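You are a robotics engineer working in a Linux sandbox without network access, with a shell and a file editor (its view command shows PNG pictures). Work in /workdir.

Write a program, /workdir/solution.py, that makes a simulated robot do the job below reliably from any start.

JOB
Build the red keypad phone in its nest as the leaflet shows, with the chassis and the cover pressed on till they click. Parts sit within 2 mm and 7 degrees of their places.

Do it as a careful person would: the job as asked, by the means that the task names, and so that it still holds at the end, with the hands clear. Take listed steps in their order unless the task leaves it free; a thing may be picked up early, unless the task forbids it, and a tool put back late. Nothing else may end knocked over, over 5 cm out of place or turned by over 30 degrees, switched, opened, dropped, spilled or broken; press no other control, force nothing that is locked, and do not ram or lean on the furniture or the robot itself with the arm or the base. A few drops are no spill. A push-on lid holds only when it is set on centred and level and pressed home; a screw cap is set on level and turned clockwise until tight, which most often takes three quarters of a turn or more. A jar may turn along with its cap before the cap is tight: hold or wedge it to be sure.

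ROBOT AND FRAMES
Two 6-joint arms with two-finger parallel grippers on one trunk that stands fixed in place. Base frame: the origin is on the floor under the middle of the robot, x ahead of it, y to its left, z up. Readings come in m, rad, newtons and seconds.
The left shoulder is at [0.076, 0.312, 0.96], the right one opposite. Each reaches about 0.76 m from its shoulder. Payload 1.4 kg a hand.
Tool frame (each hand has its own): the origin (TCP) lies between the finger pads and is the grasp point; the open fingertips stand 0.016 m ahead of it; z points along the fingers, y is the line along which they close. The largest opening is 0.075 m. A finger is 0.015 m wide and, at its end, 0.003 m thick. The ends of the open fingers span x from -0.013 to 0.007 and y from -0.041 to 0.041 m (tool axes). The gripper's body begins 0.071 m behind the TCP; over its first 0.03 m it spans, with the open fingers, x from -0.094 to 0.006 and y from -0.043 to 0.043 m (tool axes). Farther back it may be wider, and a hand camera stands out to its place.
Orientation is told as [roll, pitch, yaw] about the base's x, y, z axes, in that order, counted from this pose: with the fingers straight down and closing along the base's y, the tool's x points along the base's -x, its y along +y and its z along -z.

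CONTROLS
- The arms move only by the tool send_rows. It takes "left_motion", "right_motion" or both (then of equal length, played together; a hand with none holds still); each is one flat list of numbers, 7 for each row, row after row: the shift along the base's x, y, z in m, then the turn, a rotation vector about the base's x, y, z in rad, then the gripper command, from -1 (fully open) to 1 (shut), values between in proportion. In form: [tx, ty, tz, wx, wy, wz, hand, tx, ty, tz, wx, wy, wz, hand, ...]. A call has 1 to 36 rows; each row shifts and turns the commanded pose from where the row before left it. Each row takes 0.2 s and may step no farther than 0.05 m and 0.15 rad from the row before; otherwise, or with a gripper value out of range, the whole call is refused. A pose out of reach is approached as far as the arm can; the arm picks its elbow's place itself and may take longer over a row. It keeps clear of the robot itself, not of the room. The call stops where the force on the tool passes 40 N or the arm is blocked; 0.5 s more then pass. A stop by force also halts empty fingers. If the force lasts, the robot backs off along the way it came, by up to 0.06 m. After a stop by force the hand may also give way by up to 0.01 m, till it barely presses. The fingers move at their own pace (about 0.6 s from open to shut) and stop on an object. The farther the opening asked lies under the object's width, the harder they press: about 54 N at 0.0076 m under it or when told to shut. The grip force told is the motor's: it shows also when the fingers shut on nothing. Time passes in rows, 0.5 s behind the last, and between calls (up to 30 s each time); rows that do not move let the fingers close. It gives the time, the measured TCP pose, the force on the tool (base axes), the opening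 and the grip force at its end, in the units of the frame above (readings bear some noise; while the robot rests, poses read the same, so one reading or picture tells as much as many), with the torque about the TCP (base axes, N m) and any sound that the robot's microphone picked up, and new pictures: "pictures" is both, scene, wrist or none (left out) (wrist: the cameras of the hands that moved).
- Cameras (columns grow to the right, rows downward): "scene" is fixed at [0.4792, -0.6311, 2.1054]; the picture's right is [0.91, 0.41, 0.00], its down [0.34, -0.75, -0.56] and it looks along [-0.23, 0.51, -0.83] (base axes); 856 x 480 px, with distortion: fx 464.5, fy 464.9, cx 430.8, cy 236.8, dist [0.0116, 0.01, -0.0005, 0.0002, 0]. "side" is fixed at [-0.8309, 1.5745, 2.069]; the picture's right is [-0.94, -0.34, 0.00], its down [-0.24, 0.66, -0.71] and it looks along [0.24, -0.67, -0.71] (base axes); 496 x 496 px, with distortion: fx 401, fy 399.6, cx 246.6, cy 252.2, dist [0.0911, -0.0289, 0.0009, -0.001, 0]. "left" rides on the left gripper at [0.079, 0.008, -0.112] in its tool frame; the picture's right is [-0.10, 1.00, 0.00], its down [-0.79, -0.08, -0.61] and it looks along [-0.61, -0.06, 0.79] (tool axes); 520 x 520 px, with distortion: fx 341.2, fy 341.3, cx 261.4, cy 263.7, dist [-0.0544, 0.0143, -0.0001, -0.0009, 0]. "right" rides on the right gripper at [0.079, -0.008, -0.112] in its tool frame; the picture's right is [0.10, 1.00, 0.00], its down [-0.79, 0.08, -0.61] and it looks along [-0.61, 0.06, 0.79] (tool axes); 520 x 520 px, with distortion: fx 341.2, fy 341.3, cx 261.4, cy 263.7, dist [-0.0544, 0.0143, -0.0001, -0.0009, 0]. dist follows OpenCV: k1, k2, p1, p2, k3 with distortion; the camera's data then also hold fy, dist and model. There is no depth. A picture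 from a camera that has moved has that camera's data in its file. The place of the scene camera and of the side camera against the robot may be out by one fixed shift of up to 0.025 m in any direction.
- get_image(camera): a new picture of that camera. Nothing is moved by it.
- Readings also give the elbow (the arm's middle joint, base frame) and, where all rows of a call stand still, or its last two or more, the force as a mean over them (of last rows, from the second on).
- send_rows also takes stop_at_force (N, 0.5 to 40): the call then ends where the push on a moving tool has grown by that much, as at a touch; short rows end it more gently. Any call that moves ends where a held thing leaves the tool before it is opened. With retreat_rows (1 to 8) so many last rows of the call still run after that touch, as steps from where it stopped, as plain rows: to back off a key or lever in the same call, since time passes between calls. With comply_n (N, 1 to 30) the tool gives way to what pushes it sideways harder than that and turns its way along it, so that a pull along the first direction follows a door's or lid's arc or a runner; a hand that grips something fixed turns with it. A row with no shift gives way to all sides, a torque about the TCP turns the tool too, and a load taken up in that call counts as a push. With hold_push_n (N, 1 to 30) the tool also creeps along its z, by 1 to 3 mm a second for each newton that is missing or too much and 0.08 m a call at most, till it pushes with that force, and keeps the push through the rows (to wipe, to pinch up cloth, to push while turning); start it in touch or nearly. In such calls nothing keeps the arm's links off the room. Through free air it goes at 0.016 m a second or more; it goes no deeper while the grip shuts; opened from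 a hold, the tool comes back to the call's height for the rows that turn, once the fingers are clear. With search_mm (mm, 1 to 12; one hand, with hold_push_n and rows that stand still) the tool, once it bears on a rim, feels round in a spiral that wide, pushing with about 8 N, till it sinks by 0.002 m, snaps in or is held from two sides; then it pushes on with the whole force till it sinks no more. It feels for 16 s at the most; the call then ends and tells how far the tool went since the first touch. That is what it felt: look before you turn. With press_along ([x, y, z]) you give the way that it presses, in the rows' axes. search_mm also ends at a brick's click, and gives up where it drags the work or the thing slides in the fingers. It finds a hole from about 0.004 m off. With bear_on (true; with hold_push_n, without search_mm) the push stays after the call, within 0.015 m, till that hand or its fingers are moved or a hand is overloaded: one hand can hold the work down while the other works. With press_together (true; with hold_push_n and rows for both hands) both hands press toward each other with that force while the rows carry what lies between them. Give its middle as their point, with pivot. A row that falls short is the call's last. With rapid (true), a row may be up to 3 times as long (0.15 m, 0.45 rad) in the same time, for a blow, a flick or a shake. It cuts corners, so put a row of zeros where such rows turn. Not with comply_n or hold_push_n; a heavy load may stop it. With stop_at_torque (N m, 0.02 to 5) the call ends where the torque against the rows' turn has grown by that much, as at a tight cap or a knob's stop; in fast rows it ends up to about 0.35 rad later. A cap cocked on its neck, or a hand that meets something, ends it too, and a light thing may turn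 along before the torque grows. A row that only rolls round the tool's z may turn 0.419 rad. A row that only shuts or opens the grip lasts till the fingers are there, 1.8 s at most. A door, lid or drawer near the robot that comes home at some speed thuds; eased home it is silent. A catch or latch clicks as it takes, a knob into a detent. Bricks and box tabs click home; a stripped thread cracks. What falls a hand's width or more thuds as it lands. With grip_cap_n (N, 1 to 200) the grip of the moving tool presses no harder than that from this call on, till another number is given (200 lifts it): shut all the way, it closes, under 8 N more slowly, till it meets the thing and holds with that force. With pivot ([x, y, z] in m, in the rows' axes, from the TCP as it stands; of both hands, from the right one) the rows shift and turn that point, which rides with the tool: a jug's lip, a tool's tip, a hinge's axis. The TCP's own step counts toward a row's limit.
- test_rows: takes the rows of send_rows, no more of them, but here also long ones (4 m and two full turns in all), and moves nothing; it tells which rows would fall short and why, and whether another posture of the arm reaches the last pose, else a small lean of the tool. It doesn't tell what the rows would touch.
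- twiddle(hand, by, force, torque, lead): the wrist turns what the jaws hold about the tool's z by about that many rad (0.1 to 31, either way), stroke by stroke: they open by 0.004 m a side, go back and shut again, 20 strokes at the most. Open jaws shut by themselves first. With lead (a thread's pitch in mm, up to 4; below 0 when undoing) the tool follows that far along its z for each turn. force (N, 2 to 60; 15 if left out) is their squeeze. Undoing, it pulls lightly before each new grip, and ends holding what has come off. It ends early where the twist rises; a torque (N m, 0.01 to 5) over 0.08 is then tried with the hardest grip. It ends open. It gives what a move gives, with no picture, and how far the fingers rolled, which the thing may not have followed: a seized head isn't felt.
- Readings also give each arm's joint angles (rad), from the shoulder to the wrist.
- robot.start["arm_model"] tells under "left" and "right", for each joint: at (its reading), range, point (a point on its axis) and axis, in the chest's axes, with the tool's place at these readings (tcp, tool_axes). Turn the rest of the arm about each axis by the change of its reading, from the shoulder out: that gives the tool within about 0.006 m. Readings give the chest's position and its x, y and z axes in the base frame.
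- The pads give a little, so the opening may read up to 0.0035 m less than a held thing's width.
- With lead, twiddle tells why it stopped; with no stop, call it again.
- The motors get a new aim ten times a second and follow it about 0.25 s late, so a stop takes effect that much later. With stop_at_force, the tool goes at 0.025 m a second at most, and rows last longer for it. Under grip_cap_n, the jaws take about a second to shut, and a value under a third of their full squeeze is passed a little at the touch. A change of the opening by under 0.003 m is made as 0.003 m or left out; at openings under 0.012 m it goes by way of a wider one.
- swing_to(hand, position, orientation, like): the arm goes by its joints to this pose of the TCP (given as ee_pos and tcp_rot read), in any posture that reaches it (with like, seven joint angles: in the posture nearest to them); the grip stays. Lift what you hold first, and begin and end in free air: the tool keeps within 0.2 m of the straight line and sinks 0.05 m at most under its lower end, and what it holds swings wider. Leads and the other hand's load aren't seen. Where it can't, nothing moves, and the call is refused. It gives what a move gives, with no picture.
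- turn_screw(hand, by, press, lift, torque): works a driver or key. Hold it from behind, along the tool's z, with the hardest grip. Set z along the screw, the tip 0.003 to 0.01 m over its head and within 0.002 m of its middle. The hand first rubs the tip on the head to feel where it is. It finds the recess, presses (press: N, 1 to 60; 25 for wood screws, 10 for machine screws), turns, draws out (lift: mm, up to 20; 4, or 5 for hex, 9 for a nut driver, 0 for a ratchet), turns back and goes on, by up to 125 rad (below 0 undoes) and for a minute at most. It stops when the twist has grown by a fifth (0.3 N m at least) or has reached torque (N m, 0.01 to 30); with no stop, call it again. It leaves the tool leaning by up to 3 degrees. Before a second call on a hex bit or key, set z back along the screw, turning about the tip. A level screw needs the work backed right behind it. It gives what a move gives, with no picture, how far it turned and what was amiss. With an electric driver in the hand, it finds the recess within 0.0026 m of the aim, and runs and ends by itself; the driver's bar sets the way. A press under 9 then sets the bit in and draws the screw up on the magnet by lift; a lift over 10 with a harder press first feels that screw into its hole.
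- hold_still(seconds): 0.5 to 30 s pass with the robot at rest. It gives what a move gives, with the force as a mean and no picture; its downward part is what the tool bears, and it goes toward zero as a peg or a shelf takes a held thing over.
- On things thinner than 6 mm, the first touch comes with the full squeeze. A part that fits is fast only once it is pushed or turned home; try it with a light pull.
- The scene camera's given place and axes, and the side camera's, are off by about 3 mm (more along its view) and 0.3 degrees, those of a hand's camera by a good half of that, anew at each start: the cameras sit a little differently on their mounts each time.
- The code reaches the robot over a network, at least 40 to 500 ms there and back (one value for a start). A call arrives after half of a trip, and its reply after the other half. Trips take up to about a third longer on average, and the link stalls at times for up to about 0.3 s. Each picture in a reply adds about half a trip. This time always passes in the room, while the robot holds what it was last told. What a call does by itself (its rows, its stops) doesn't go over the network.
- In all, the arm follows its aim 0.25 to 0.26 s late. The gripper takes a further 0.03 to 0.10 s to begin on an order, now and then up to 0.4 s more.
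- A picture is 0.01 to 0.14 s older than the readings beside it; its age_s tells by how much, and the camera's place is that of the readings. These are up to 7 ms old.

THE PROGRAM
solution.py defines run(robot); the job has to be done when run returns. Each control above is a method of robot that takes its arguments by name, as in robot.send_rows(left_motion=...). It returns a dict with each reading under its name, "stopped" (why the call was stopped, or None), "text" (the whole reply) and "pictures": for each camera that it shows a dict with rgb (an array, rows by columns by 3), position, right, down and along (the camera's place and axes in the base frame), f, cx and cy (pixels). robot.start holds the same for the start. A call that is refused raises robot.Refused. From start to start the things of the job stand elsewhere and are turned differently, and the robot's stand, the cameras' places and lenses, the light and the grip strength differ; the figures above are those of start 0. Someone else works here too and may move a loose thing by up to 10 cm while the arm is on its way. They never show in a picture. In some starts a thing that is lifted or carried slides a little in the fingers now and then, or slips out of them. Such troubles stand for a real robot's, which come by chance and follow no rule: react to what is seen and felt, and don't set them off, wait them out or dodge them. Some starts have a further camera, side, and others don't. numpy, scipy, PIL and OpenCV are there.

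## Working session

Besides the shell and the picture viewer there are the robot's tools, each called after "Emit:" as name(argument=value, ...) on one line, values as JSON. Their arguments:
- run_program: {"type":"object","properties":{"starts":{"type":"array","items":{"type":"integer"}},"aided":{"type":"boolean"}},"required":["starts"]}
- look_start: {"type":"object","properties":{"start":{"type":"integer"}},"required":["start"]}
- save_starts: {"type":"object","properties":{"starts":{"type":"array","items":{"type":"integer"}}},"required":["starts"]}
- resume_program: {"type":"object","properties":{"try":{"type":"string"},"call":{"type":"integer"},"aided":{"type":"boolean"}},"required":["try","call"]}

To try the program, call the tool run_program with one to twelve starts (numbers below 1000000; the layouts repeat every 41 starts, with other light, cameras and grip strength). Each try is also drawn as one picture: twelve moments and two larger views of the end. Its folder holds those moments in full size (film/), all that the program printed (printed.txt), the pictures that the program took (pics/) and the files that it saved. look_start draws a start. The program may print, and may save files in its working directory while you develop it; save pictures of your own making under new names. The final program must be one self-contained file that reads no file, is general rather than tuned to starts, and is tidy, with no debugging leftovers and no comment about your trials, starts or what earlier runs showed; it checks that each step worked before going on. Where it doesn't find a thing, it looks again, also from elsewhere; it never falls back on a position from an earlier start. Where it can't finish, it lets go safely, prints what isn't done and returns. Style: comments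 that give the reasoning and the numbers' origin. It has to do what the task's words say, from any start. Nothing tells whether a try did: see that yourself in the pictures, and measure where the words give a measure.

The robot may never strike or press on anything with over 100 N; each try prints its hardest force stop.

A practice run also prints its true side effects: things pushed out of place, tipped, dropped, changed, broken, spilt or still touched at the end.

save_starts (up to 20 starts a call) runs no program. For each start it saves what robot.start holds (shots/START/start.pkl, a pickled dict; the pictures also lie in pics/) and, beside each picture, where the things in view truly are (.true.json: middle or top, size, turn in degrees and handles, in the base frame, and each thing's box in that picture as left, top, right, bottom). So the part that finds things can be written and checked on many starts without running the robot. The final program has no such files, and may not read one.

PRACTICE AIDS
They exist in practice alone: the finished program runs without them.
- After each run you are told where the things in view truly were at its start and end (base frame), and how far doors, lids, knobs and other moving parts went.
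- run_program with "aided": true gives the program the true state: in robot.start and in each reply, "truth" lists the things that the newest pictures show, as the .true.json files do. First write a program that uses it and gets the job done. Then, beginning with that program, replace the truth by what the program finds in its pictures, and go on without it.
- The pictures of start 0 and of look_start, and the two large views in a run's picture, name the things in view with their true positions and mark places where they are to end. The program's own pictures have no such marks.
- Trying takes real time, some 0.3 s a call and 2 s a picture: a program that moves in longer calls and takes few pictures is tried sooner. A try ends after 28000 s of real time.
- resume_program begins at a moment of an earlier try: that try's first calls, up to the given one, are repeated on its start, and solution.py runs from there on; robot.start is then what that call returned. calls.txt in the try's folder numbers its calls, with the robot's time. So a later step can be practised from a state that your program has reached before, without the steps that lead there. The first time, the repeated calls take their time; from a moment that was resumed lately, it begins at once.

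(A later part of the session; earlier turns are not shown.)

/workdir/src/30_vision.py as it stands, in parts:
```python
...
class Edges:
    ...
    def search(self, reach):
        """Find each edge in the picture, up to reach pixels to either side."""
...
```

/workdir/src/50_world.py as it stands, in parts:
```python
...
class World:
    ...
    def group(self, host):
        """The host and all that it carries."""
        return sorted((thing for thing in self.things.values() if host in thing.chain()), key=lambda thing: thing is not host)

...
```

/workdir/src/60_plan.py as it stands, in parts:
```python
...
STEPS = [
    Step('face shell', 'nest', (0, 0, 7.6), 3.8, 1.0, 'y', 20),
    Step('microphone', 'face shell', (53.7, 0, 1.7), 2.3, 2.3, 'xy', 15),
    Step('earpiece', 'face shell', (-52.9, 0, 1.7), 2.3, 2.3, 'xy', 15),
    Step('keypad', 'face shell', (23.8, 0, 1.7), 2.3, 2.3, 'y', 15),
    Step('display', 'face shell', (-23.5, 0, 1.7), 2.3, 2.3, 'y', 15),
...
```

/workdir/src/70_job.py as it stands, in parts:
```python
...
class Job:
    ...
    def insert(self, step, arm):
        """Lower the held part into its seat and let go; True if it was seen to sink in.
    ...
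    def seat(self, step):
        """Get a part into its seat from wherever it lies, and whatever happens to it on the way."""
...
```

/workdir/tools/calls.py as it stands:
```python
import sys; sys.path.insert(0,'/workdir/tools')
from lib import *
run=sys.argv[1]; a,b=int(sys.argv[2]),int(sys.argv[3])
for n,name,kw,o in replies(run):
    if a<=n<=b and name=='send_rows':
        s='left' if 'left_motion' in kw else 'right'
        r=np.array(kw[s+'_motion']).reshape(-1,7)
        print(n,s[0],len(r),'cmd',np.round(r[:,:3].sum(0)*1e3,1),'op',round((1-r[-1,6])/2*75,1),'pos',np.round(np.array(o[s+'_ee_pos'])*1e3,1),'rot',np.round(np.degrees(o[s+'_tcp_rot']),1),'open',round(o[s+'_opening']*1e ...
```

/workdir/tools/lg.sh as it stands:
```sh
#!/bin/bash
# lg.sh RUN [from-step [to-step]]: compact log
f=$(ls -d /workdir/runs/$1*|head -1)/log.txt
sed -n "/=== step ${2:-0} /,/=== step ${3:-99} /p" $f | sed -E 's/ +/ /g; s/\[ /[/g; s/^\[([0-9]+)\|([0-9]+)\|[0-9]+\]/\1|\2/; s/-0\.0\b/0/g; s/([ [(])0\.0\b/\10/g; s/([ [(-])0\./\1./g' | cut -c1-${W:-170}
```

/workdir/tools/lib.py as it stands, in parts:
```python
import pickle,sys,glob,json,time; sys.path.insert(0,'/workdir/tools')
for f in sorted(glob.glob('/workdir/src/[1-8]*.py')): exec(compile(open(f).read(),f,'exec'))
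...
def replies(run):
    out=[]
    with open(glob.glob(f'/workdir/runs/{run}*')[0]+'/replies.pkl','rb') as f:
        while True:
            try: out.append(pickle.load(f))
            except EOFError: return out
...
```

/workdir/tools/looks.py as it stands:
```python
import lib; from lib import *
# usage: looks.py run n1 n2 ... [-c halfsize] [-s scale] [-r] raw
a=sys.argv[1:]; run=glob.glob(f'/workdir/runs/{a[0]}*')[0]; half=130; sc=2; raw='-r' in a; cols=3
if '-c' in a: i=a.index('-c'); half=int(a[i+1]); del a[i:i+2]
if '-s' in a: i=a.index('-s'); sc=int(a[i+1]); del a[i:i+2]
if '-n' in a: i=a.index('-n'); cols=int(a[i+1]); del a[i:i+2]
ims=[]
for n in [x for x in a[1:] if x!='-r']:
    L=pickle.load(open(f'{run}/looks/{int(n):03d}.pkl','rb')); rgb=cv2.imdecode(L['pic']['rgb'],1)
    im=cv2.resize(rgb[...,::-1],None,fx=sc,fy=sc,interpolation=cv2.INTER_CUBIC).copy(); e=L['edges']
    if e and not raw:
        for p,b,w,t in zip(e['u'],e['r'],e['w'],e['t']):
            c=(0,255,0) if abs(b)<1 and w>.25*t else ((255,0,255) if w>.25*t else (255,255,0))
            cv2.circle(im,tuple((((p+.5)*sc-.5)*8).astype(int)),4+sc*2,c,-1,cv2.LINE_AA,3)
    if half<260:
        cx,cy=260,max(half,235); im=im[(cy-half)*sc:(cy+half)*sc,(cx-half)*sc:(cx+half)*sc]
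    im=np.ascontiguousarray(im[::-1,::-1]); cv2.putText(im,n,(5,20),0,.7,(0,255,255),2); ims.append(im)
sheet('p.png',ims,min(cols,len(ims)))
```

```bash
cd /workdir && W=170 tools/lg.sh 048_start144 12 13 | head -40;  W=170 tools/lg.sh 048_start144 13 15 | head -50
```

```text
679|162 === step 12 test card
681|162 grip right 90 15 direct
682|163 pick [3.2 -3.4 27.9] (.93 135) .95
683|164 pick [-.7 .4 .6] (.93 141) .93
696|165 pick [.8 1.0 -.2] (.94 140) .91
697|166 held [.1 2.0 1.0 2.1 .1 -.3] slant .57 (1 61) opening -.80 10.20 T[578 -196 10 y-81 t1]
701|168 hover [.3 -.5 4.8 2.4 0 .3] [1.1 -.3 -1.4] slid [0 -.1 0 2.4 -.1 .1] T[434 62 26 y-88 t2]
730|169 hover [-1.1 -.7 7.4 -.4 .1 .1] [.6 1.1 1.3] slid [0 -.2 0 1.9 -.1 0] T[434 63 28 y-89 t4]
744|170 hover [0 -.2 7.0 .3 .2 0] [.2 -.1 .9] slid [0 -.2 0 2.2 0 -.1] T[434 62 28 y-89 t4]
748|172 rest [0 -.2 -.1 -.4 -1.0 -.1] lift .06 [9.4 8.8 8.5 8.9 8.2] .94 T[434 62 22 y-89 t0]
748|172 === step 13 small battery
748|172 === step 13 small battery
749|172 grip right 180 10 direct
750|173 pick [-1.8 -2.5 28.1] (.97 114) .98
751|174 pick [.3 1.4 6.6] (.92 75) .98
761|175 pick [1.4 .5 -1.0] (.9 72) .97
762|176 held [-1.7 -.1 1.1 .2 .5 -.2] slant 0 (.87 46) opening -.90 16.30 T[491 -87 10 y-82 t0]
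763|177 over [-4.9 2.7 22.3 .3 1.6 .3] slid [0 -.1 0 -.2 .3 .2] (.95 81) T[437 36 41 y-89 t1]
774|178 hover [-1.9 -.6 6.7 .3 -.1 .1] slid [0 -.1 0 0 .1 0] (.71 42) T[433 33 26 y-89 t0]
779|179 hover [.5 .2 5.7 0 .4 -.1] slid [0 -.1 0 0 .5 .1] (.79 48) T[434 31 25 y-89 t0]
790|180 down [1.0 .7 1.2 0 .2 -.4] slid [0 -.1 0 0 .5 .1] (.88 61) T[435 30 21 y-89 t1]
795|182 rest [1.3 0 .6 .4 -1.2 .6] lift .95 [8.8 8.2 5.2 6.5 7.2] .77 T[434 31 19 y-88 t4]
795|182 === step 14 battery cover
796|182 grip right 180 15 direct
797|183 pick [5.9 1.3 31.9] (.97 109) .85
798|184 pick [-2.4 .1 11.1] (.95 109) .84
810|185 pick [.9 -.1 -.5] (.87 94) .81
811|186 held [-1.0 .1 .7 .1 .3 0] slant 0 (.91 91) opening -.60 23.80 T[539 -313 0 y176 t0]
812|187 over [1.2 .8 21.0 .5 -.1 .3] slid [.1 0 0 .4 0 .1] (.89 86) T[435 58 42 y-89 t0]
823|188 hover [-.2 -.4 5.1 .5 -.3 .5] slid [.1 0 0 1.0 -.1 .1] (.9 85) T[433 60 26 y-89 t0]
832|189 down [-2.0 -1.6 .6 -.9 .2 .1] slid [0 0 0 .4 0 .1] (.94 92) T[432 62 22 y-90 t1]
842|190 hover [-.2 .2 5.1 -.2 -.1 .1] slid [0 0 0 .3 .1 .1] (.8 73) T[434 60 26 y-90 t1]
844|191 down [1.6 -1.0 .4 -.3 -.2 -.1] slid [-.1 0 0 .1 .1 0] (.82 81) T[433 58 21 y-90 t1]
849|193 rest [1.5 -.7 -.7 .4 .7 0] lift -.13 [9.0 4.6 7.1 5.6 5.3] .80 T[433 58 20 y-90 t1]
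854|194 touch [-.8 -.3 -.9]
855|194 push 6.90 16.00
856|194 push 11.90 32.00
857|194 push 15.80 48.00
858|194 push 20.70 64.00
859|194 push 24.40 80.00
860|194 push 29.00 95.90
861|194 push 31.00 104.90
862|194 reply: stopped in row 3 (right hand): the arm was blocked (hand on something outside); the commanded pose is now the measured one
862|194 push inf -4.40
868|195 touch [.4 -.2 .2]
869|195 push 6.10 16.00
870|195 push 8.20 32.00
871|195 reply: heard: snap
871|195 push 13.80 48.00
873|195 pressed {'snap'} T[434 58 20 y-90 t1]
873|195 === step 15 end
```

```bash
cd /workdir && cat > tools/trace.py <<'E'
import sys; sys.path.insert(0,'/workdir/tools')
from lib import *
run=sys.argv[1]; names=sys.argv[2].split(','); a=int(sys.argv[3]) if len(sys.argv)>3 else 0; b=int(sys.argv[4]) if len(sys.argv)>4 else 9999
last={}
for n,name,kw,o in replies(run):
    for t in o.get('truth') or []:
        if t['name'] in names and a<=n<=b:
            s=f"{t['centre'][0]*1000:.0f} {t['centre'][1]*1000:.0f} {t['centre'][2]*1000-740:.0f} foot {t['foot_top_z'][0]*1000-740:.0f} top {t['foot_top_z'][1]*1000-740:.0f} y{t['yaw']:.0f} t{t.get('tilt',0)}"
            if last.get(t['name'])!=s: print(n,t['name'],s)
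            last[t['name']]=s
E
python tools/trace.py 048_start144 "test card,small battery,battery cover" 744; python tools/looks.py 048_start144 172 179 180 181 182 187 -c 130 -s 2
```

```text
744 small battery 492 -87 13 foot 10 top 16 y-81 t0
744 test card 434 62 29 foot 28 top 31 y-89 t4
744 battery cover 539 -313 4 foot 0 top 9 y176 t0
745 test card 434 62 22 foot 22 top 23 y-89 t0
762 small battery 491 -87 13 foot 10 top 16 y-82 t0
763 small battery 437 36 45 foot 41 top 49 y-89 t1
764 small battery 432 32 25 foot 22 top 29 y-89 t0
765 small battery 432 30 25 foot 21 top 28 y-89 t1
766 small battery 432 31 25 foot 22 top 29 y-89 t1
767 small battery 433 31 26 foot 23 top 30 y-89 t1
768 small battery 432 32 24 foot 21 top 28 y-89 t1
769 small battery 433 32 26 foot 23 top 30 y-89 t1
770 small battery 432 32 26 foot 23 top 30 y-89 t1
771 small battery 433 32 26 foot 22 top 29 y-89 t1
772 small battery 432 31 25 foot 22 top 29 y-89 t1
773 small battery 433 33 29 foot 26 top 33 y-89 t0
775 small battery 434 33 30 foot 26 top 33 y-89 t0
776 small battery 434 33 29 foot 26 top 33 y-89 t0
777 small battery 432 31 27 foot 24 top 30 y-89 t1
778 small battery 434 31 29 foot 25 top 32 y-89 t1
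779 small battery 434 31 29 foot 25 top 32 y-89 t0
780 small battery 435 31 29 foot 26 top 33 y-89 t0
781 small battery 436 31 29 foot 26 top 32 y-89 t0
783 small battery 434 30 26 foot 23 top 29 y-89 t1
784 small battery 435 30 25 foot 22 top 29 y-89 t1
785 small battery 435 30 24 foot 21 top 27 y-89 t1
787 small battery 435 30 24 foot 21 top 27 y-89 t0
789 small battery 435 30 24 foot 21 top 27 y-89 t1
792 small battery 434 31 23 foot 19 top 28 y-88 t4
812 battery cover 435 58 47 foot 42 top 52 y-89 t0
813 battery cover 433 60 29 foot 25 top 34 y-89 t0
814 battery cover 433 59 28 foot 24 top 33 y-89 t0
816 battery cover 433 59 30 foot 25 top 34 y-89 t0
817 battery cover 433 60 31 foot 26 top 36 y-90 t0
818 battery cover 433 60 29 foot 24 top 34 y-90 t1
819 battery cover 433 60 28 foot 24 top 33 y-90 t1
820 battery cover 433 59 28 foot 23 top 33 y-90 t1
821 battery cover 432 59 29 foot 24 top 34 y-89 t1
822 battery cover 433 60 31 foot 26 top 36 y-89 t0
824 battery cover 433 61 32 foot 28 top 37 y-89 t0
825 battery cover 434 61 32 foot 28 top 37 y-89 t0
826 battery cover 434 61 31 foot 27 top 36 y-89 t0
827 battery cover 433 61 32 foot 27 top 36 y-90 t1
828 battery cover 433 61 31 foot 27 top 36 y-90 t1
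829 battery cover 434 62 30 foot 26 top 35 y-90 t0
830 battery cover 433 61 28 foot 24 top 33 y-90 t0
831 battery cover 432 62 27 foot 22 top 32 y-90 t1
833 small battery 434 33 22 foot 19 top 25 y-89 t0
833 test card 430 64 23 foot 22 top 25 y-96 t5
833 battery cover 434 60 31 foot 26 top 35 y-90 t0
834 battery cover 434 60 35 foot 31 top 40 y-90 t0
835 battery cover 434 60 35 foot 30 top 39 y-90 t0
836 battery cover 434 60 33 foot 28 top 37 y-90 t0
839 battery cover 434 59 31 foot 26 top 36 y-90 t1
840 battery cover 434 60 31 foot 26 top 36 y-90 t1
843 battery cover 433 58 26 foot 21 top 31 y-90 t1
846 battery cover 433 58 25 foot 20 top 30 y-90 t1
856 small battery 435 33 22 foot 19 top 25 y-89 t0
856 test card 431 64 23 foot 22 top 25 y-96 t5
856 battery cover 434 58 25 foot 19 top 30 y-90 t1
857 small battery 435 33 22 foot 18 top 25 y-89 t0
857 test card 431 64 23 foot 21 top 25 y-96 t5
857 battery cover 435 58 24 foot 19 top 30 y-89 t1
858 battery cover 435 58 24 foot 18 top 30 y-89 t1
862 small battery 435 33 22 foot 19 top 25 y-89 t0
862 test card 431 64 23 foot 22 top 25 y-96 t5
862 battery cover 434 58 25 foot 20 top 30 y-90 t1
869 battery cover 435 58 25 foot 20 top 30 y-90 t1
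870 test card 431 63 23 foot 22 top 25 y-96 t4
870 battery cover 435 61 24 foot 20 top 29 y-90 t0
871 battery cover 434 61 23 foot 18 top 28 y-90 t0
872 battery cover 434 60 23 foot 19 top 28 y-89 t0
```

View /workdir/view/p.png

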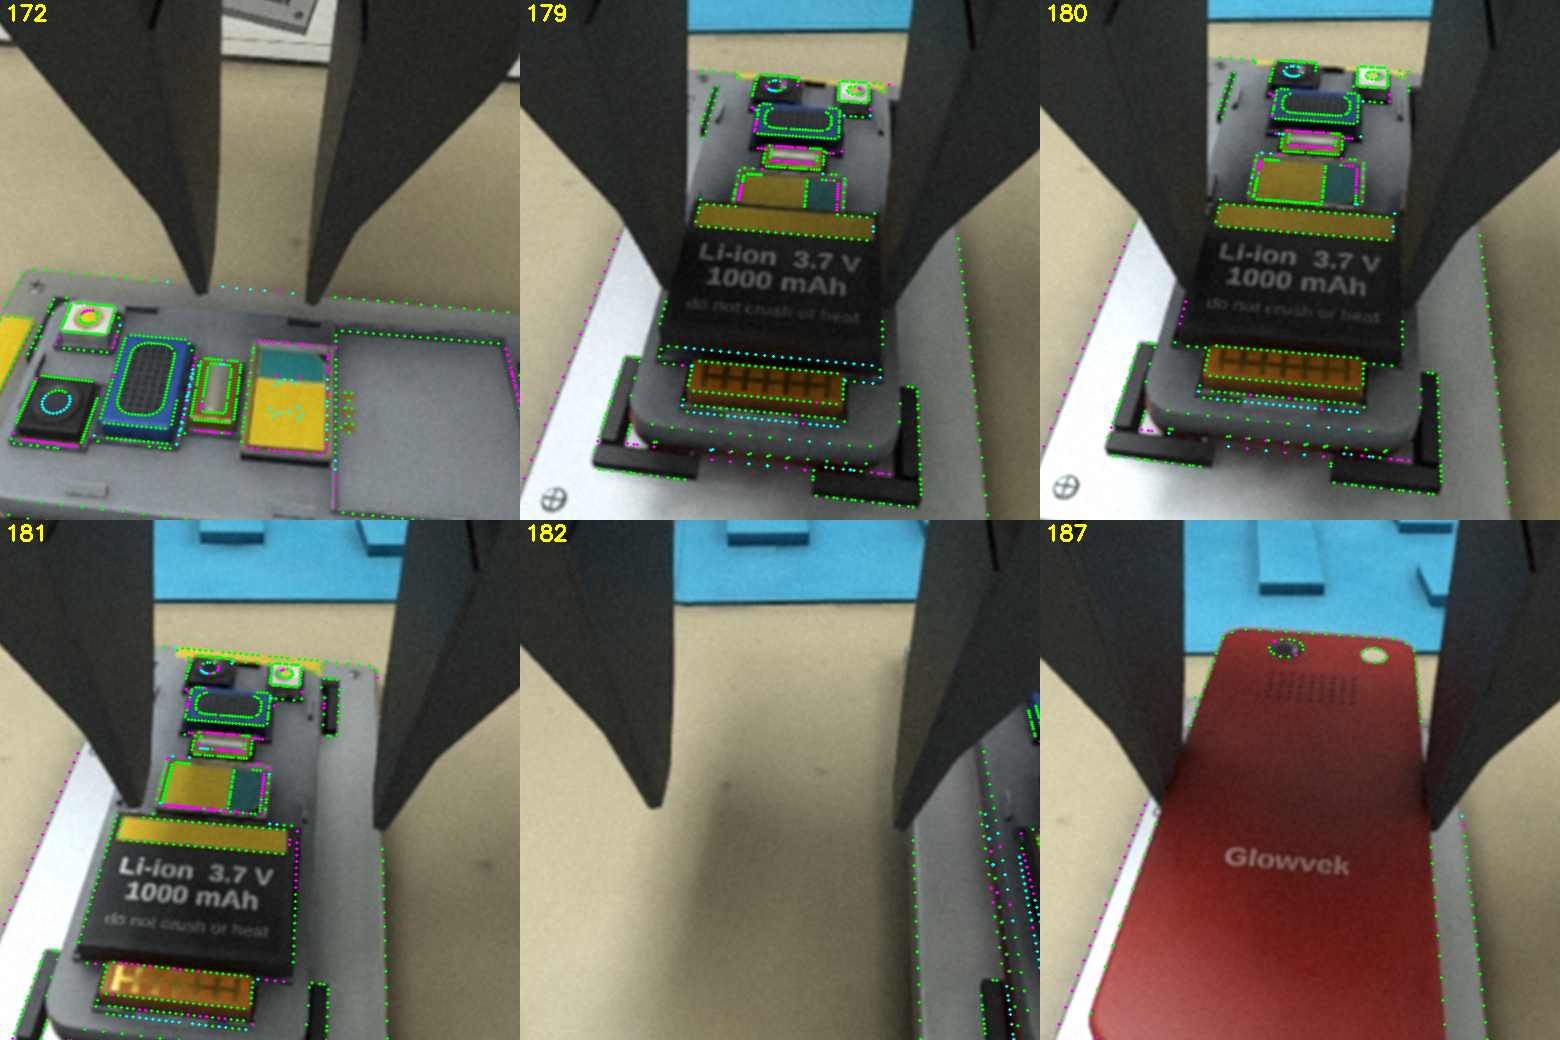

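```bash
cd /workdir && python tools/looks.py 048_start144 181 182 189 -c 260 -s 1; cat src/25_models.py; python tools/calls.py 048_start144 823 834
```

```text
# The parts as measured in close pictures, in mm. A part's x runs from the earpiece end of the
# phone to its microphone end, and its origin is the middle of its underside.
SHAPES = {
    'nest': Shape(slab(163.1, 91.5, 0, 7.85, PLATE, trust=0), patch(163.1, 91.5, 7.9, PLATE, trust=0.5),
                  patch(9.05, 51.9, 9.1, YELLOW, (-75.45, 0)),
                  *[slab(24.85, 4.75, 8.1, 11.5, BLACK, (x * 54.83, y * 30)) for x in (-1, 1) for y in (-1, 1)],
                  *[slab(4.45, 16.45, 8.1, 11.5, BLACK, (x * 65, y * 19.7)) for x in (-1, 1) for y in (-1, 1)]),
    'face shell': Shape(slab(124.2, 54.2, 0, 4.1, RED, radius=8, wall=1.5),
                        patch(34.8, 33.8, 2.1, SMOKE, (-23.45, 0), 1), patch(2.9, 11.8, 2.1, SMOKE, (-53.4, 0), 1.4),
                        *[patch(6.5, 11.6, 2.1, SMOKE, (7.45 + 8.2 * row, y), 1.2)
                          for row in range(5) for y in (-13, 0, 13)]),
    'earpiece': Shape(slab(9.8, 18, 0.6, 4.5, BLACK), patch(7.85, 15.3, 5.15, STEEL),
                      *[patch(2, 2.3, 5.3, GOLD, (0, y)) for y in (-5, 5)]),
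    'microphone': Shape(slab(9, 12.9, 1.1, 4.85, ORANGE), disc(5.8, 5.25, STEEL)),
    'display': Shape(slab(42, 39.9, 0, 5.05, STEEL, trust=0), patch(42, 39.9, 5.1, STEEL),
                     patch(15.7, 18, 5.35, ORANGE, (13.3, 0)), patch(3.1, 14, 5.4, BLACK, (6.9, 0))),
    'keypad': Shape(slab(44, 42, 0, 4.55, WHITE, trust=0), patch(44, 42, 4.6, WHITE), patch(2.9, 24, 5.1, GREEN, (-20, 0)),
                    *[disc(3.05, 5, GREY, (7.95 * row + 0.4, y)) for row in range(-2, 3) for y in (-13, 0, 13)]),
    'main board': Shape(slab(116.2, 47.3, 0.3, 1.25, GREEN), patch(32, 30, 3.2, STEEL, (-26, 0)),
                        patch(18, 21, 3.2, STEEL, (17, -6.5)), patch(7.7, 8.6, 2.95, STEEL, (54.1, 0))),
    'chassis': Shape(slab(124, 54, 0, 7.2, GREY, radius=8), slab(17.4, 27.6, 7.2, 10.6, SLATE, (-2.7, 0), trust=0),
                     *[patch(1.5, 2.7, 10.95, GOLD, (x, y)) for x in (-5.4, -2.8, -0.2) for y in (-4, 4)],
                     *[patch(3.3, 2.1, 7.45, GOLD, (10.7, y)) for y in (-4, 0, 4)],
                     ridge(13.45, 11, 7.65, (-50.8, 15.6)), ridge(15.4, 14.8, 7.65, (-50.8, -8.2)),
                     ridge(17.3, 26, 7.65, (-33.1, 0)), ridge(12, 17.9, 7.4, (-18.3, 0)),
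                     ridge(40.3, 46.1, 7.65, (28, 0)), ridge(10.4, 32, 7.65, (53.4, 0)),
                     ridge(16.8, 27.7, 12, (-2.7, 0), bright=True)),
    'vibration motor': Shape(slab(8.9, 16.1, 0.65, 4.35, BRASS), patch(5.15, 12.6, 4.9, STEEL, radius=0.8)),
    'torch lamp': Shape(slab(11, 9.1, 0.3, 5.45, WHITE), disc(4.2, 5.9, YELLOW)),
    'camera': Shape(slab(13, 13, 0.4, 4.85, SLATE), disc(5.7, 5.4, LENS, trust=0.6)),
    'aerial': Shape(slab(6.8, 29.9, 0.4, 5.8, ORANGE)),
    'loudspeaker': Shape(slab(14.6, 23.6, 0.5, 5.7, NAVY), patch(9.7, 19, 6.2, SLATE, radius=3.5)),
    'test card': Shape(slab(15.2, 24.85, 0.3, 0.8, TEAL), patch(15.2, 16.75, 0.85, YELLOW, (0, -4.05))),
    'small battery': Shape(slab(38.1, 44.1, 0.5, 5.75, BLACK), patch(7.3, 40.4, 6.1, YELLOW, (-13.55, 0))),
    'battery cover': Shape(slab(124, 54, 0, 8.1, RED, radius=8), disc(6.8, 9.1, WHITE, (-50.6, 15.55)),
                           disc(9.2, 9.5, SMOKE, (-50.8, -8.2))),
}

# Each mat is a kit tray: its parts lie on risers at these spots, about 10 mm over the bench.
RISER_TOP = {'left mat': 10, 'right mat': 10.3}
KITS = {'left mat': {'face shell': (0, -108.1), 'main board': (0, -22.2), 'display': (-42.1, 56),
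                     'keypad': (42.1, 56), 'earpiece': (-42.1, 122.1), 'microphone': (42.1, 122.1)},
        'right mat': {'small battery': (-56, 51.9), 'aerial': (6.1, 51.9), 'loudspeaker': (58.1, 51.9),
                      'camera': (-66.1, 120), 'torch lamp': (-22, 120), 'vibration motor': (22.1, 120),
                      'test card': (66.2, 120)}}
# A riser is about 0.8 times as long and as wide as its part.
SHAPES.update({mat: Shape(slab(190, 300, 0, 3, BLUE, radius=8),
                          *[slab(*SHAPES[name].size[:2] * 0.8 / MM, 3, RISER_TOP[mat], BLUE, spot, trust=0)
                            for name, spot in kit.items()]) for mat, kit in KITS.items()})
823 r 1 cmd [0. 0. 0.] op 0.0 pos [429.4  61.5 787.7] rot [ -0.1 -15.5  86.8] open 53.4 F [-0. -1. -2.] 
824 r 1 cmd [ 0.2 -0.1 -1.4] op 0.0 pos [430.2  61.6 788.1] rot [  0.  -15.8  86.6] open 53.4 F [-4. -5. -1.] 
825 r 1 cmd [-0.1 -0.1 -1.4] op 0.0 pos [430.2  62.4 788.6] rot [ -0.1 -15.9  86.7] open 53.4 F [ 2.  1. -0.] 
826 r 1 cmd [-0.1 -0.5 -1.4] op 0.0 pos [430.2  62.  787.3] rot [ -0.1 -15.9  86.7] open 53.4 F [ 1.  1. -0.] 
827 r 1 cmd [-0.1 -0.3 -1.4] op 0.0 pos [430.2  61.7 787.5] rot [  0.1 -15.7  86.3] open 53.4 F [-3. -2.  1.] 
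828 r 1 cmd [-0.1 -0.2 -1.4] op 0.0 pos [430.3  61.5 787.1] rot [  0.1 -15.7  86.3] open 53.4 F [-2. -1.  0.] 
829 r 1 cmd [-0.2 -0.1 -1.4] op 0.0 pos [431.3  61.6 787. ] rot [  0.  -15.9  86.3] open 53.4 F [ 5.  6. -0.] 
830 r 1 cmd [-0.6 -0.1 -1.4] op 0.0 pos [430.1  61.9 784.3] rot [  0.  -15.8  86.3] open 53.4 F [ 2.  1. -0.] 
831 r 1 cmd [-0.1 -0.3 -1.4] op 0.0 pos [429.4  61.5 782.8] rot [  0.8 -15.7  86.2] open 53.4 F [-1. -1. -0.] 
832 r 1 cmd [0. 0. 0.] op 0.0 pos [429.4  61.5 782.7] rot [  0.8 -15.7  86.2] open 53.4 F [-2. -1.  2.] 
833 r 2 cmd [ 3.6 -1.2 11.2] op 0.0 pos [430.1  61.1 788.1] rot [ -0.5 -15.8  86.3] open 53.4 F [ 8.  7. -1.] 
834 r 1 cmd [ 0.2 -0.6 -0.2] op 0.0 pos [431.5  59.9 791.3] rot [ -0.3 -15.7  86.2] open 53.4 F [-6. -5.  0.] 
```

View /workdir/view/p.png

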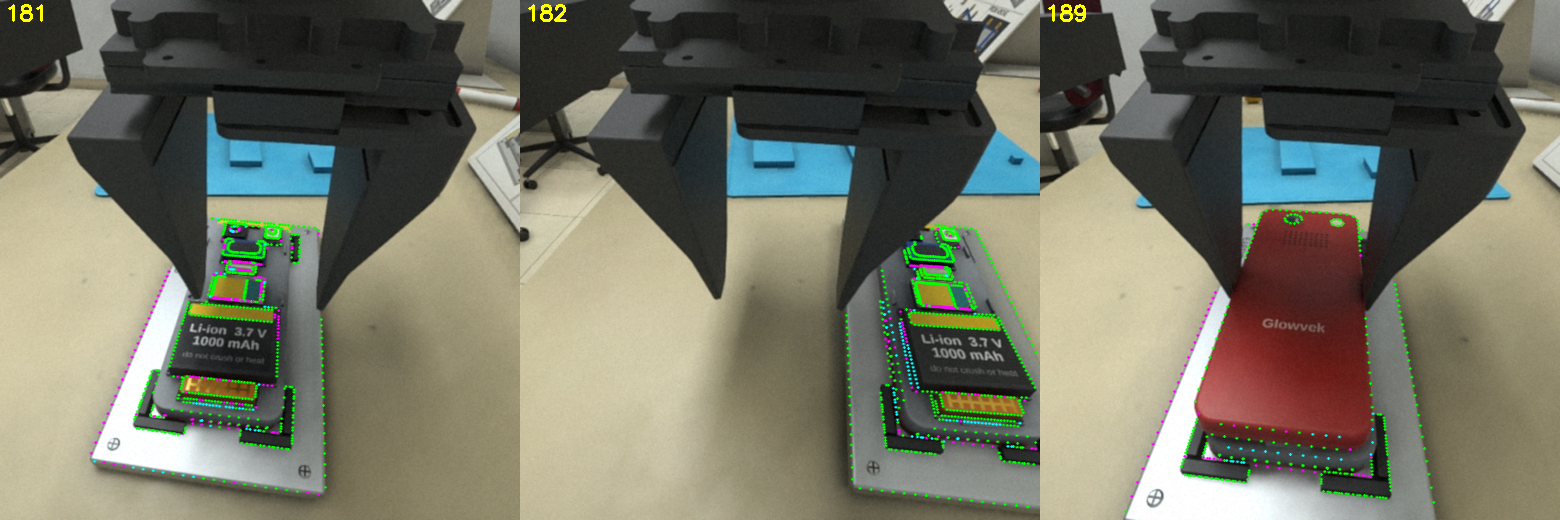

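```bash
cd /workdir && cat > tools/verdict.py <<'E'
import sys; sys.path.insert(0,'/workdir/tools')
from lib import *
for d in sorted(glob.glob(f'/workdir/runs/{sys.argv[1]}*')):
    run=d.split('/')[-1]; last={}
    for n,name,kw,o in replies(run):
        for t in o.get('truth') or []: last[t['name']]=(n,t)
    sh=last['face shell'][1]; c=np.array(sh['centre'][:2])*1e3; out=[]
    for s in STEPS[1:]:
        if s.part not in last: out.append(s.part+' ?'); continue
        n,t=last[s.part]; want=c+[s.seat[1],-s.seat[0]]; e=np.array(t['centre'][:2])*1e3-want
        if np.abs(e).max()>1.6 or t.get('tilt',0)>1 or abs(t['yaw']+90)>3: out.append(f"{s.part}@{n} {np.round(e,0)} y{t['yaw']:.0f} t{t.get('tilt',0)}")
    print(run,n,'; '.join(out[:4]))
E
python tools/verdict.py 048; W=170 tools/lg.sh 048_start133 12 13 | grep -v '  at\| at '
```

```text
048_start129 1499 
048_start132 928 
048_start133 1169 test card@1169 [2. 0.] y-92 t3
048_start134 1235 
048_start135 431 chassis@431 [0. 0.] y-91 t2; vibration motor@430 [ 101. -255.] y-97 t0; torch lamp@430 [  90. -244.] y-97 t0; camera@431 [ 119. -201.] y-97 t0
048_start137 667 
048_start138 652 vibration motor@615 [ 0. -2.] y-90 t17
048_start140 236 microphone@236 [ 0. -0.] y-90 t90; earpiece@236 [107. 238.] y-79 t0; keypad@236 [ 59. 220.] y-79 t0; display@236 [ 42. 254.] y-79 t0
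048_start141 897 
048_start142 952 
048_start144 874 test card@874 [-3.  1.] y-96 t4
048_start145 2031 chassis@2031 [-176.  -73.] y76 t0; vibration motor@2031 [ 117. -226.] y-88 t0; torch lamp@2030 [  99. -215.] y-88 t0; camera@2031 [ 121. -171.] y-88 t0
851|180 === step 12 test card
853|180 grip right 90 25 direct
854|181 pick [-1.7 -4.4 31.4] (.91 131) .96
855|182 pick [3.8 1.0 -1.5] (.82 103) .76
862|183 pick [-4.0 .9 -2.1] (.84 96) .75
868|184 pick [-1.4 -.3 -1.5] (.71 100) .77
871|185 pick [-.2 -.5 -.6] (.72 100) .77
872|186 held [-.1 1.1 1.0 1.1 -.6 .5] slant .28 (1 50) opening -.90 14.80 T[598 -236 10 y-91 t4]
876|188 hover [.4 -.8 6.7 1.1 -.6 .2] [1.1 -.3 -.1] slid [0 -.3 0 .1 -1.1 .7] T[487 61 26 y-89 t3]
894|189 hover [-.2 -.2 8.2 0 0 -.4] [.2 .2 1.5] slid [0 -.3 0 .2 -1.1 .3] T[488 62 28 y-90 t3]
898|191 rest [-.3 3.9 .3 4.1 -.5 -.9] lift 1.17 [9.2 8.7 6.5 9.1 5.2] .82 T[488 62 22 y-90 t4]
923|193 ramp [-1 0] left [.3 -.6 .4] T[488 62 22 y-90 t4]
937|195 rest [0 3.6 .4 4.2 -.6 -1.3] lift 1.32 [8.5 8.5 6.3 8.3 3.8] .80 T[487 62 22 y-91 t4]
952|197 ramp [1 0] right [-.4 .9 .4] T[487 62 22 y-91 t4]
963|199 rest [-.3 3.4 .4 4.3 -.3 -.4] lift 1.22 [9.2 8.0 7.0 9.0 5.3] .81 T[487 62 22 y-91 t4]
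980|201 ramp [-1 0] left [.1 .1 0] T[487 62 22 y-91 t4]
992|203 rest [-.3 3.2 .5 4.8 -.6 -1.2] lift 1.54 [9.2 9.3 8.9 9.4 5.3] .82 T[488 62 22 y-91 t4]
1006|205 ramp [1 0] right [-.4 -.1 .3] T[487 63 22 y-90 t4]
1016|207 rest [-.5 2.7 .4 4.0 -.1 .3] lift 1.20 [9.2 8.5 6.5 8.9 5.9] .83 T[487 63 22 y-89 t4]
1026|209 ramp [-1 0] left [-.4 -.6 -.2] T[487 63 22 y-89 t4]
1039|211 rest [-.4 2.7 .4 4.0 -.3 .3] lift 1.18 [9.5 7.6 6.8 9.1 5.6] .81 T[487 62 22 y-89 t4]
1048|213 ramp [-1 0] left [.7 -.8 .2] T[487 62 22 y-89 t4]
1061|215 rest [-.1 1.7 .4 4.1 -.6 -1.8] lift 1.29 [9.0 7.9 6.1 8.5 7.1] .81 T[486 62 22 y-92 t4]
1061|215 === step 13 small battery
```

```bash
cd /workdir && cat > tools/rest.py <<'E'
import re,glob,sys,numpy as np
rows=[]
for pre in sys.argv[1:]:
  for f in sorted(glob.glob(f'/workdir/runs/{pre}*/log.txt')):
    part=None; down=None; first=True
    for l in open(f):
        m=re.search(r'=== step \d+ (.*)',l)
        if m: part=m.group(1); down=None
        nums=lambda s:[float(x) for x in re.findall(r'-?\d+\.?\d*',s)]
        if '] down ' in l: down=(nums(l.split('down')[1].split(']')[0]), l.split('T[')[-1].strip(']\n')); first=True
        if '] rest ' in l and 'T[' in l:
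            b=re.findall(r'\[([^\]]*)\]',l); miss=nums(b[1]); sc=nums(b[2]); T=nums(b[3]); lift=float(l.split('lift')[1].split()[0])
            rows.append((f.split('/')[-2],b[0].split('|')[1],part,miss,lift,sc,T,down,first)); first=False
bad=[r for r in rows if r[6][4]>=2]; good=[r for r in rows if r[6][4]<2]
def show(r): print(r[0][:3]+r[0][9:],r[1],r[2][:10].ljust(10),r[3],r[4],r[5],'t',r[6][4],r[6][2],'|',(r[7][0][:3],r[7][1].split()[2]) if r[7] and r[8] else '')
print(len(bad),len(good))
for r in bad:
    if r[2]!='test card' and r[6][4]<80: show(r)
print('good, small margins')
for r in good:
    if r[5][0]-max(r[5][1:])<1.5 and r[2]!='test card': show(r)
E
python tools/rest.py 041 048
```

```text
33 173
048129 96 chassis    [0.1, -0.1, 1.1, -1.1, -0.4, 1.0] 1.63 [8.1, 6.5, 6.4, 6.4, 6.6] t 2.0 12.0 | ([-0.1, -0.5, 1.0], '13')
048129 126 chassis    [-0.9, 1.6, 3.1, -2.3, -1.0, -0.1] 4.8 [5.8, 6.0, 5.3, 5.9, 5.9] t 3.0 13.0 | ([-0.1, 1.4, 4.1], '15')
048129 130 chassis    [2.0, 1.5, 2.7, -0.8, 0.4, 0.6] 3.02 [4.1, 6.4, 6.4, 6.5, 6.4] t 2.0 14.0 | 
048133 101 chassis    [-0.6, -0.5, 0.8, -0.6, -1.0, 0.4] 1.75 [7.0, 6.7, 6.6, 6.7, 6.8] t 2.0 12.0 | ([0.2, 0.1, 1.7], '15')
048134 84 chassis    [-2.2, 1.8, 2.1, -0.5, -2.1, -0.5] 4.12 [6.6, 6.7, 4.9, 6.5, 6.7] t 3.0 11.0 | ([-0.3, 1.8, 2.7], '11')
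048134 88 chassis    [-2.6, 1.8, 1.9, -0.2, -1.8, -0.7] 3.55 [6.1, 5.8, 4.4, 5.6, 5.3] t 3.0 11.0 | 
048134 92 chassis    [-2.4, 1.9, 2.3, 0.3, -2.3, -0.5] 4.45 [5.1, 5.7, 4.3, 5.3, 5.2] t 3.0 11.0 | 
048134 103 chassis    [1.4, -0.6, 1.3, 0.5, 0.5, 0.2] 1.56 [8.0, 6.3, 6.7, 6.6, 6.3] t 2.0 12.0 | ([1.2, -0.2, 1.1], '13')
048135 81 chassis    [-0.1, -0.3, 0.8, -0.8, 1.1, -0.2] 1.87 [8.5, 6.9, 7.0, 7.0, 7.1] t 2.0 12.0 | ([0.3, -0.5, 0.7], '13')
048137 24 microphone [-0.3, -0.5, 0.4, 0.7, 1.5, -0.2] 0.49 [7.4, 4.9, 5.7, 5.2, 5.7] t 11.0 9.0 | ([-1.4, -0.8, 0.5], '12')
048138 146 small batt [2.3, -0.1, 0.2, -0.3, -1.1, 0.4] 0.5 [8.2, 7.1, 4.5, 5.4, 6.7] t 4.0 19.0 | ([0.5, -0.2, -0.8], '21')
048142 31 microphone [0.5, 0.2, 0.3, 0.3, -0.3, 0.2] 0.29 [7.6, 5.4, 6.0, 6.9, 7.4] t 18.0 9.0 | ([1.3, 0.1, 1.1], '12')
048142 40 earpiece   [-2.4, 0.0, 1.3, -0.3, 15.8, 0.9] 2.65 [7.0, 5.0, 7.8, 5.4, 5.9] t 15.0 9.0 | ([-0.3, -0.2, -0.5], '12')
048142 90 chassis    [-0.3, -0.2, 1.3, -1.3, -0.3, 0.1] 1.86 [7.1, 6.6, 6.6, 6.7, 6.7] t 2.0 12.0 | ([0.4, -0.3, 1.4], '13')
048142 113 torch lamp [2.3, -0.1, 1.5, -0.7, -14.3, -2.2] 2.86 [6.7, 6.8, 3.5, 2.6, 3.5] t 14.0 19.0 | ([-0.3, -0.5, 0.2], '21')
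048144 95 vibration  [-2.8, -0.1, 1.9, -0.5, 17.2, -0.9] 3.28 [5.1, 6.5, 7.3, 4.1, 4.3] t 19.0 19.0 | ([-1.1, 0.5, 1.2], '21')
048144 134 camera     [0.2, -0.2, 0.1, -0.4, 0.2, -1.3] 0.15 [6.4, 4.3, 4.0, 4.4, 5.8] t 11.0 19.0 | ([0.2, -0.2, 0.2], '21')
048144 182 small batt [1.3, 0.0, 0.6, 0.4, -1.2, 0.6] 0.95 [8.8, 8.2, 5.2, 6.5, 7.2] t 4.0 19.0 | ([1.0, 0.7, 1.2], '21')
good, small margins
041126 16 face shell [-0.3, 0.4, 0.1, 0.2, 0.3, 0.1] 0.1 [10.4, 8.3, 9.4, 9.3, 9.0] t 0.0 8.0 | ([-0.4, 0.2, 0.1], '8')
041126 25 microphone [0.0, 0.2, 0.1, 0.1, 2.3, 0.1] 0.24 [8.9, 5.5, 7.5, 5.5, 6.9] t 0.0 9.0 | ([0.1, 0.0, -0.1], '10')
041126 54 display    [-0.2, -0.4, -0.1, 0.8, 0.2, 0.6] 0.1 [9.9, 7.7, 8.9, 8.0, 6.7] t 0.0 9.0 | ([0.0, -0.0, 0.3], '10')
041127 15 face shell [0.3, -0.0, 0.1, -0.1, 0.2, -0.2] 0.06 [9.7, 8.0, 9.1, 9.4, 8.7] t 0.0 8.0 | ([0.4, -0.1, 0.1], '8')
041127 46 keypad     [-0.1, 0.1, -0.3, 0.2, 0.2, 0.3] -0.27 [10.5, 8.8, 8.4, 8.4, 9.2] t 0.0 9.0 | ([0.8, 0.9, 1.1], '11')
041127 55 display    [-0.6, 0.0, 0.1, 0.5, 0.4, 0.3] 0.17 [10.2, 7.0, 9.0, 8.2, 7.7] t 0.0 9.0 | ([-0.6, -0.3, 0.5], '10')
041127 64 main board [0.4, 0.6, 0.2, -0.3, 0.3, -0.3] 0.3 [9.2, 8.0, 7.7, 8.1, 7.9] t 0.0 14.0 | ([0.3, 0.5, 0.9], '15')
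041127 73 chassis    [-0.4, 0.7, 0.5, -0.3, -0.3, 0.3] 0.48 [7.7, 6.3, 6.2, 6.1, 6.2] t 0.0 13.0 | ([-0.1, 0.7, 0.2], '13')
041128 19 face shell [0.4, -0.4, 0.1, 0.0, 0.2, 0.1] 0.08 [10.1, 8.6, 8.6, 8.7, 8.8] t 0.0 8.0 | ([1.1, -0.4, -0.2], '8')
041128 28 microphone [-0.2, -0.4, 0.3, -1.2, -0.1, -0.8] 0.44 [7.6, 7.2, 5.8, 5.6, 5.7] t 0.0 9.0 | ([0.4, 0.0, -0.1], '10')
041128 55 display    [-0.4, 0.5, -0.1, 0.5, 0.3, -0.1] -0.05 [9.8, 7.7, 8.9, 7.7, 7.8] t 0.0 9.0 | ([0.1, 0.7, 0.3], '10')
041128 64 main board [-0.3, -0.5, -0.0, 0.2, -0.1, -0.2] -0.04 [10.3, 8.8, 8.7, 8.0, 9.0] t 0.0 14.0 | ([-0.0, -0.6, 0.4], '15')
048129 18 face shell [0.0, 0.3, 0.2, 0.2, -0.0, 0.0] 0.19 [7.8, 9.0, 6.2, 9.1, 8.1] t 0.0 8.0 | ([-0.3, 0.2, 0.9], '9')
048129 78 display    [-0.3, -0.2, -0.4, 0.2, -0.2, -0.6] -0.39 [9.5, 8.2, 6.6, 7.0, 6.2] t 0.0 9.0 | ([0.4, 0.6, 0.7], '10')
048129 87 main board [0.8, -0.7, -0.0, 0.3, 0.0, 0.2] -0.05 [10.7, 9.2, 9.3, 9.3, 9.2] t 0.0 14.0 | ([0.7, -0.7, 0.0], '14')
048129 106 chassis    [0.8, -0.7, 0.4, 0.6, -0.3, 0.8] 0.54 [8.8, 8.5, 8.6, 8.7, 8.5] t 0.0 14.0 | 
048129 134 chassis    [0.4, -0.7, 0.9, -0.3, 0.6, 0.5] 1.24 [6.6, 6.0, 6.1, 6.0, 6.2] t 0.0 13.0 | 
048132 17 face shell [-0.2, 0.1, 0.1, 0.1, -0.2, -0.2] 0.07 [7.5, 9.4, 6.1, 8.8, 8.6] t 0.0 8.0 | ([-0.5, 0.0, 0.9], '9')
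048132 98 chassis    [0.8, -0.3, 0.5, -0.5, 0.8, 0.0] 1.15 [8.1, 6.2, 6.6, 6.2, 6.7] t 0.0 13.0 | ([0.8, -0.3, 0.6], '13')
048132 130 camera     [-0.4, -0.0, -0.4, -0.8, -1.8, -0.4] -0.17 [7.6, 5.1, 5.2, 3.5, 6.3] t 0.0 19.0 | ([-0.2, 0.1, 0.4], '19')
048132 192 battery co [-0.1, 0.4, -1.2, -0.3, -0.2, -0.1] -1.16 [9.2, 5.3, 5.6, 5.9, 7.7] t 0.0 20.0 | 
048133 24 microphone [-0.5, 0.1, 0.3, -0.0, -1.0, -0.1] 0.38 [7.6, 5.9, 5.4, 6.5, 6.9] t 0.0 9.0 | ([1.1, -0.1, 0.8], '11')
048133 72 display    [-0.2, -0.2, -0.1, -0.2, 0.2, -0.1] -0.11 [10.3, 8.5, 9.3, 8.1, 8.3] t 0.0 9.0 | ([0.1, -0.1, -0.4], '9')
048133 81 main board [-0.3, -0.5, -0.0, 0.3, -0.0, 0.3] -0.0 [10.3, 8.8, 8.7, 8.8, 8.9] t 0.0 14.0 | ([-0.2, -0.8, 0.5], '15')
048134 27 microphone [-0.3, -0.1, 0.5, 1.1, 1.0, 0.7] 0.61 [7.9, 5.1, 6.6, 5.8, 6.2] t 0.0 9.0 | ([0.7, 0.7, 0.7], '10')
048134 54 display    [0.5, -0.2, -0.3, 0.1, -0.2, -0.2] -0.34 [9.8, 8.2, 8.7, 7.2, 6.7] t 0.0 9.0 | ([-0.1, -0.5, 0.3], '10')
048134 63 main board [-0.1, 0.4, -0.0, -0.6, 0.2, -0.1] 0.1 [9.9, 8.6, 8.5, 8.5, 8.4] t 0.0 14.0 | ([0.4, 0.2, -0.1], '14')
048134 113 chassis    [-0.1, 0.4, 0.4, 0.4, -0.0, -0.7] 0.45 [9.1, 8.7, 8.6, 8.5, 8.6] t 0.0 14.0 | 
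048134 125 chassis    [0.7, -0.9, 0.4, -1.1, -0.2, -0.0] 0.79 [6.9, 6.7, 6.8, 6.8, 6.3] t 0.0 13.0 | ([0.1, 0.1, 1.6], '15')
048134 141 vibration  [-0.6, -0.1, -0.0, -0.0, -1.3, 0.3] 0.06 [8.3, 4.8, 4.0, 8.0, 7.2] t 0.0 19.0 | ([0.2, -0.3, 2.4], '21')
048134 162 camera     [0.3, -0.3, 0.4, 0.2, 1.0, 1.5] 0.43 [7.6, 4.5, 5.0, 4.8, 6.9] t 0.0 19.0 | ([-0.2, 0.6, 1.0], '20')
048135 15 face shell [-0.4, 0.0, 0.3, 0.3, -0.1, 0.1] 0.32 [9.6, 8.4, 7.8, 8.4, 8.4] t 0.0 8.0 | ([0.3, -0.0, -0.0], '8')
048135 52 display    [-0.1, -0.1, -0.2, -0.1, 0.3, -0.0] -0.16 [10.1, 7.1, 8.9, 8.1, 7.7] t 0.0 9.0 | ([-0.0, -0.1, -0.2], '9')
048137 15 face shell [0.4, 0.1, 0.1, 0.1, 0.2, 0.1] 0.07 [10.1, 8.4, 9.5, 9.3, 8.7] t 0.0 8.0 | ([0.4, -0.0, 0.4], '8')
048137 51 display    [-0.5, -0.1, -0.1, 0.7, 0.1, 0.1] 0.08 [9.5, 7.7, 9.0, 7.6, 7.1] t 0.0 9.0 | ([-0.9, -0.6, 0.7], '10')
048137 61 main board [0.2, 0.3, 0.0, -0.5, 0.3, -0.1] 0.1 [9.5, 8.2, 8.0, 7.3, 7.9] t 0.0 14.0 | ([-0.2, 0.1, -0.1], '14')
048137 70 chassis    [-0.2, -0.2, 0.6, -0.8, 0.4, 0.4] 0.91 [8.2, 6.5, 6.4, 6.4, 6.7] t 0.0 13.0 | ([-0.8, -0.1, 0.1], '12')
048137 104 camera     [0.3, -0.3, 0.3, 0.0, 0.7, 1.2] 0.34 [7.6, 5.1, 3.6, 3.7, 7.0] t 0.0 19.0 | ([-0.5, 0.3, 1.3], '19')
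048137 113 aerial     [0.0, 0.0, 0.1, -0.2, -2.0, 0.5] 0.24 [9.6, 5.2, 8.3, 8.1, 8.0] t 0.0 19.0 | ([-0.6, -0.5, 0.7], '19')
048138 15 face shell [0.3, -0.0, 0.1, 0.0, 0.2, -0.4] 0.08 [9.8, 8.0, 9.3, 9.4, 8.9] t 0.0 8.0 | ([0.5, -0.1, 0.2], '8')
048138 42 keypad     [-0.2, -0.1, -0.2, -0.6, 0.5, -0.1] -0.07 [8.7, 7.4, 6.8, 6.9, 6.7] t 0.0 9.0 | ([0.9, 0.0, 0.3], '11')
048138 51 display    [0.2, 0.2, -0.0, 0.7, 0.0, 0.4] 0.09 [9.6, 7.3, 8.9, 8.0, 7.7] t 0.0 9.0 | ([0.9, 0.4, 0.4], '10')
048138 60 main board [0.6, -0.3, -0.0, 0.1, 0.2, -0.4] -0.01 [9.2, 7.8, 7.9, 7.7, 7.7] t 0.0 14.0 | ([1.1, -0.2, -0.4], '14')
048140 17 face shell [-0.2, -0.3, 0.0, 0.3, -0.0, -0.1] 0.02 [10.6, 9.0, 9.1, 9.2, 9.0] t 0.0 8.0 | ([0.3, -0.1, 0.3], '8')
048141 19 face shell [-0.5, 0.4, 0.2, -0.1, 0.0, 0.1] 0.15 [9.2, 8.7, 7.7, 7.6, 7.9] t 0.0 8.0 | ([-0.0, 0.3, 0.2], '8')
048141 58 display    [-0.0, 0.1, -0.1, 0.8, 0.2, 0.2] 0.1 [9.7, 7.7, 8.8, 7.7, 7.0] t 0.0 9.0 | ([0.0, -0.2, -0.1], '10')
048141 67 main board [0.4, 0.1, 0.0, -0.3, 0.3, -0.2] 0.02 [9.8, 8.4, 8.2, 8.4, 8.3] t 0.0 14.0 | ([0.4, -0.3, 0.5], '15')
048141 97 vibration  [-0.2, -0.1, -0.1, -0.2, -2.4, -0.2] 0.05 [8.5, 5.6, 5.2, 7.2, 7.0] t 0.0 19.0 | ([0.6, 1.0, 1.4], '21')
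048141 118 camera     [0.4, -0.4, 0.4, -0.1, 1.2, 1.0] 0.52 [7.7, 5.3, 5.7, 6.0, 6.4] t 0.0 19.0 | ([-0.1, 0.4, -0.2], '19')
048141 154 small batt [-0.5, -0.1, 0.2, -0.2, 0.4, 0.1] 0.22 [10.1, 8.2, 7.5, 7.1, 9.1] t 0.0 19.0 | ([-1.3, -0.4, 0.7], '20')
048141 163 battery co [0.2, 1.4, 0.3, -1.6, 0.1, 0.1] 0.89 [9.8, 8.3, 8.2, 7.5, 8.4] t 1.0 21.0 | ([-0.1, 1.2, 0.8], '22')
048141 176 battery co [-0.1, -0.2, -0.2, 0.4, 0.6, 0.5] -0.13 [7.3, 4.3, 5.3, 6.4, 6.9] t 0.0 19.0 | 
048141 186 battery co [-0.4, -0.3, -0.1, 0.2, 1.2, -0.5] 0.0 [8.6, 7.7, 6.2, 5.8, 6.8] t 0.0 22.0 | 
048141 188 battery co [-0.5, 0.2, -0.0, 0.0, 0.4, -0.5] 0.02 [9.1, 8.9, 8.0, 8.2, 8.2] t 0.0 19.0 | 
048142 16 face shell [0.4, 0.1, -0.4, 0.3, -0.2, 0.1] -0.41 [9.2, 7.9, 8.2, 8.7, 7.6] t 0.0 8.0 | ([0.4, 0.5, 0.4], '8')
048142 72 main board [0.0, -0.6, 0.1, 0.7, -0.1, 0.5] 0.26 [10.6, 9.1, 9.2, 9.2, 9.2] t 0.0 14.0 | ([0.4, -0.8, 0.7], '15')
048144 15 face shell [0.0, -0.1, 0.1, 0.1, -0.1, -0.0] 0.06 [10.0, 8.5, 9.1, 8.8, 9.4] t 0.0 8.0 | ([0.2, 0.1, 0.5], '8')
048144 68 main board [0.7, 0.1, -0.0, 0.5, -0.2, -0.1] 0.08 [9.8, 8.7, 8.4, 8.5, 8.0] t 0.0 14.0 | ([0.9, 0.0, 0.1], '14')
048144 77 chassis    [-0.2, 0.3, -0.2, 0.4, -0.5, -0.1] 0.14 [6.5, 4.8, 4.6, 5.0, 5.4] t 0.0 13.0 | ([-0.6, 0.3, 0.8], '13')
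048145 26 face shell [-0.3, 0.3, 0.1, -0.0, -0.3, 0.1] 0.07 [6.5, 8.3, 5.0, 5.9, 6.0] t 0.0 8.0 | ([0.0, 0.1, 0.3], '8')
048145 72 main board [0.5, -0.7, -0.0, 0.4, -0.0, 0.1] 0.03 [10.0, 8.4, 8.2, 8.8, 8.7] t 0.0 14.0 | ([0.5, -0.7, -0.3], '14')
```

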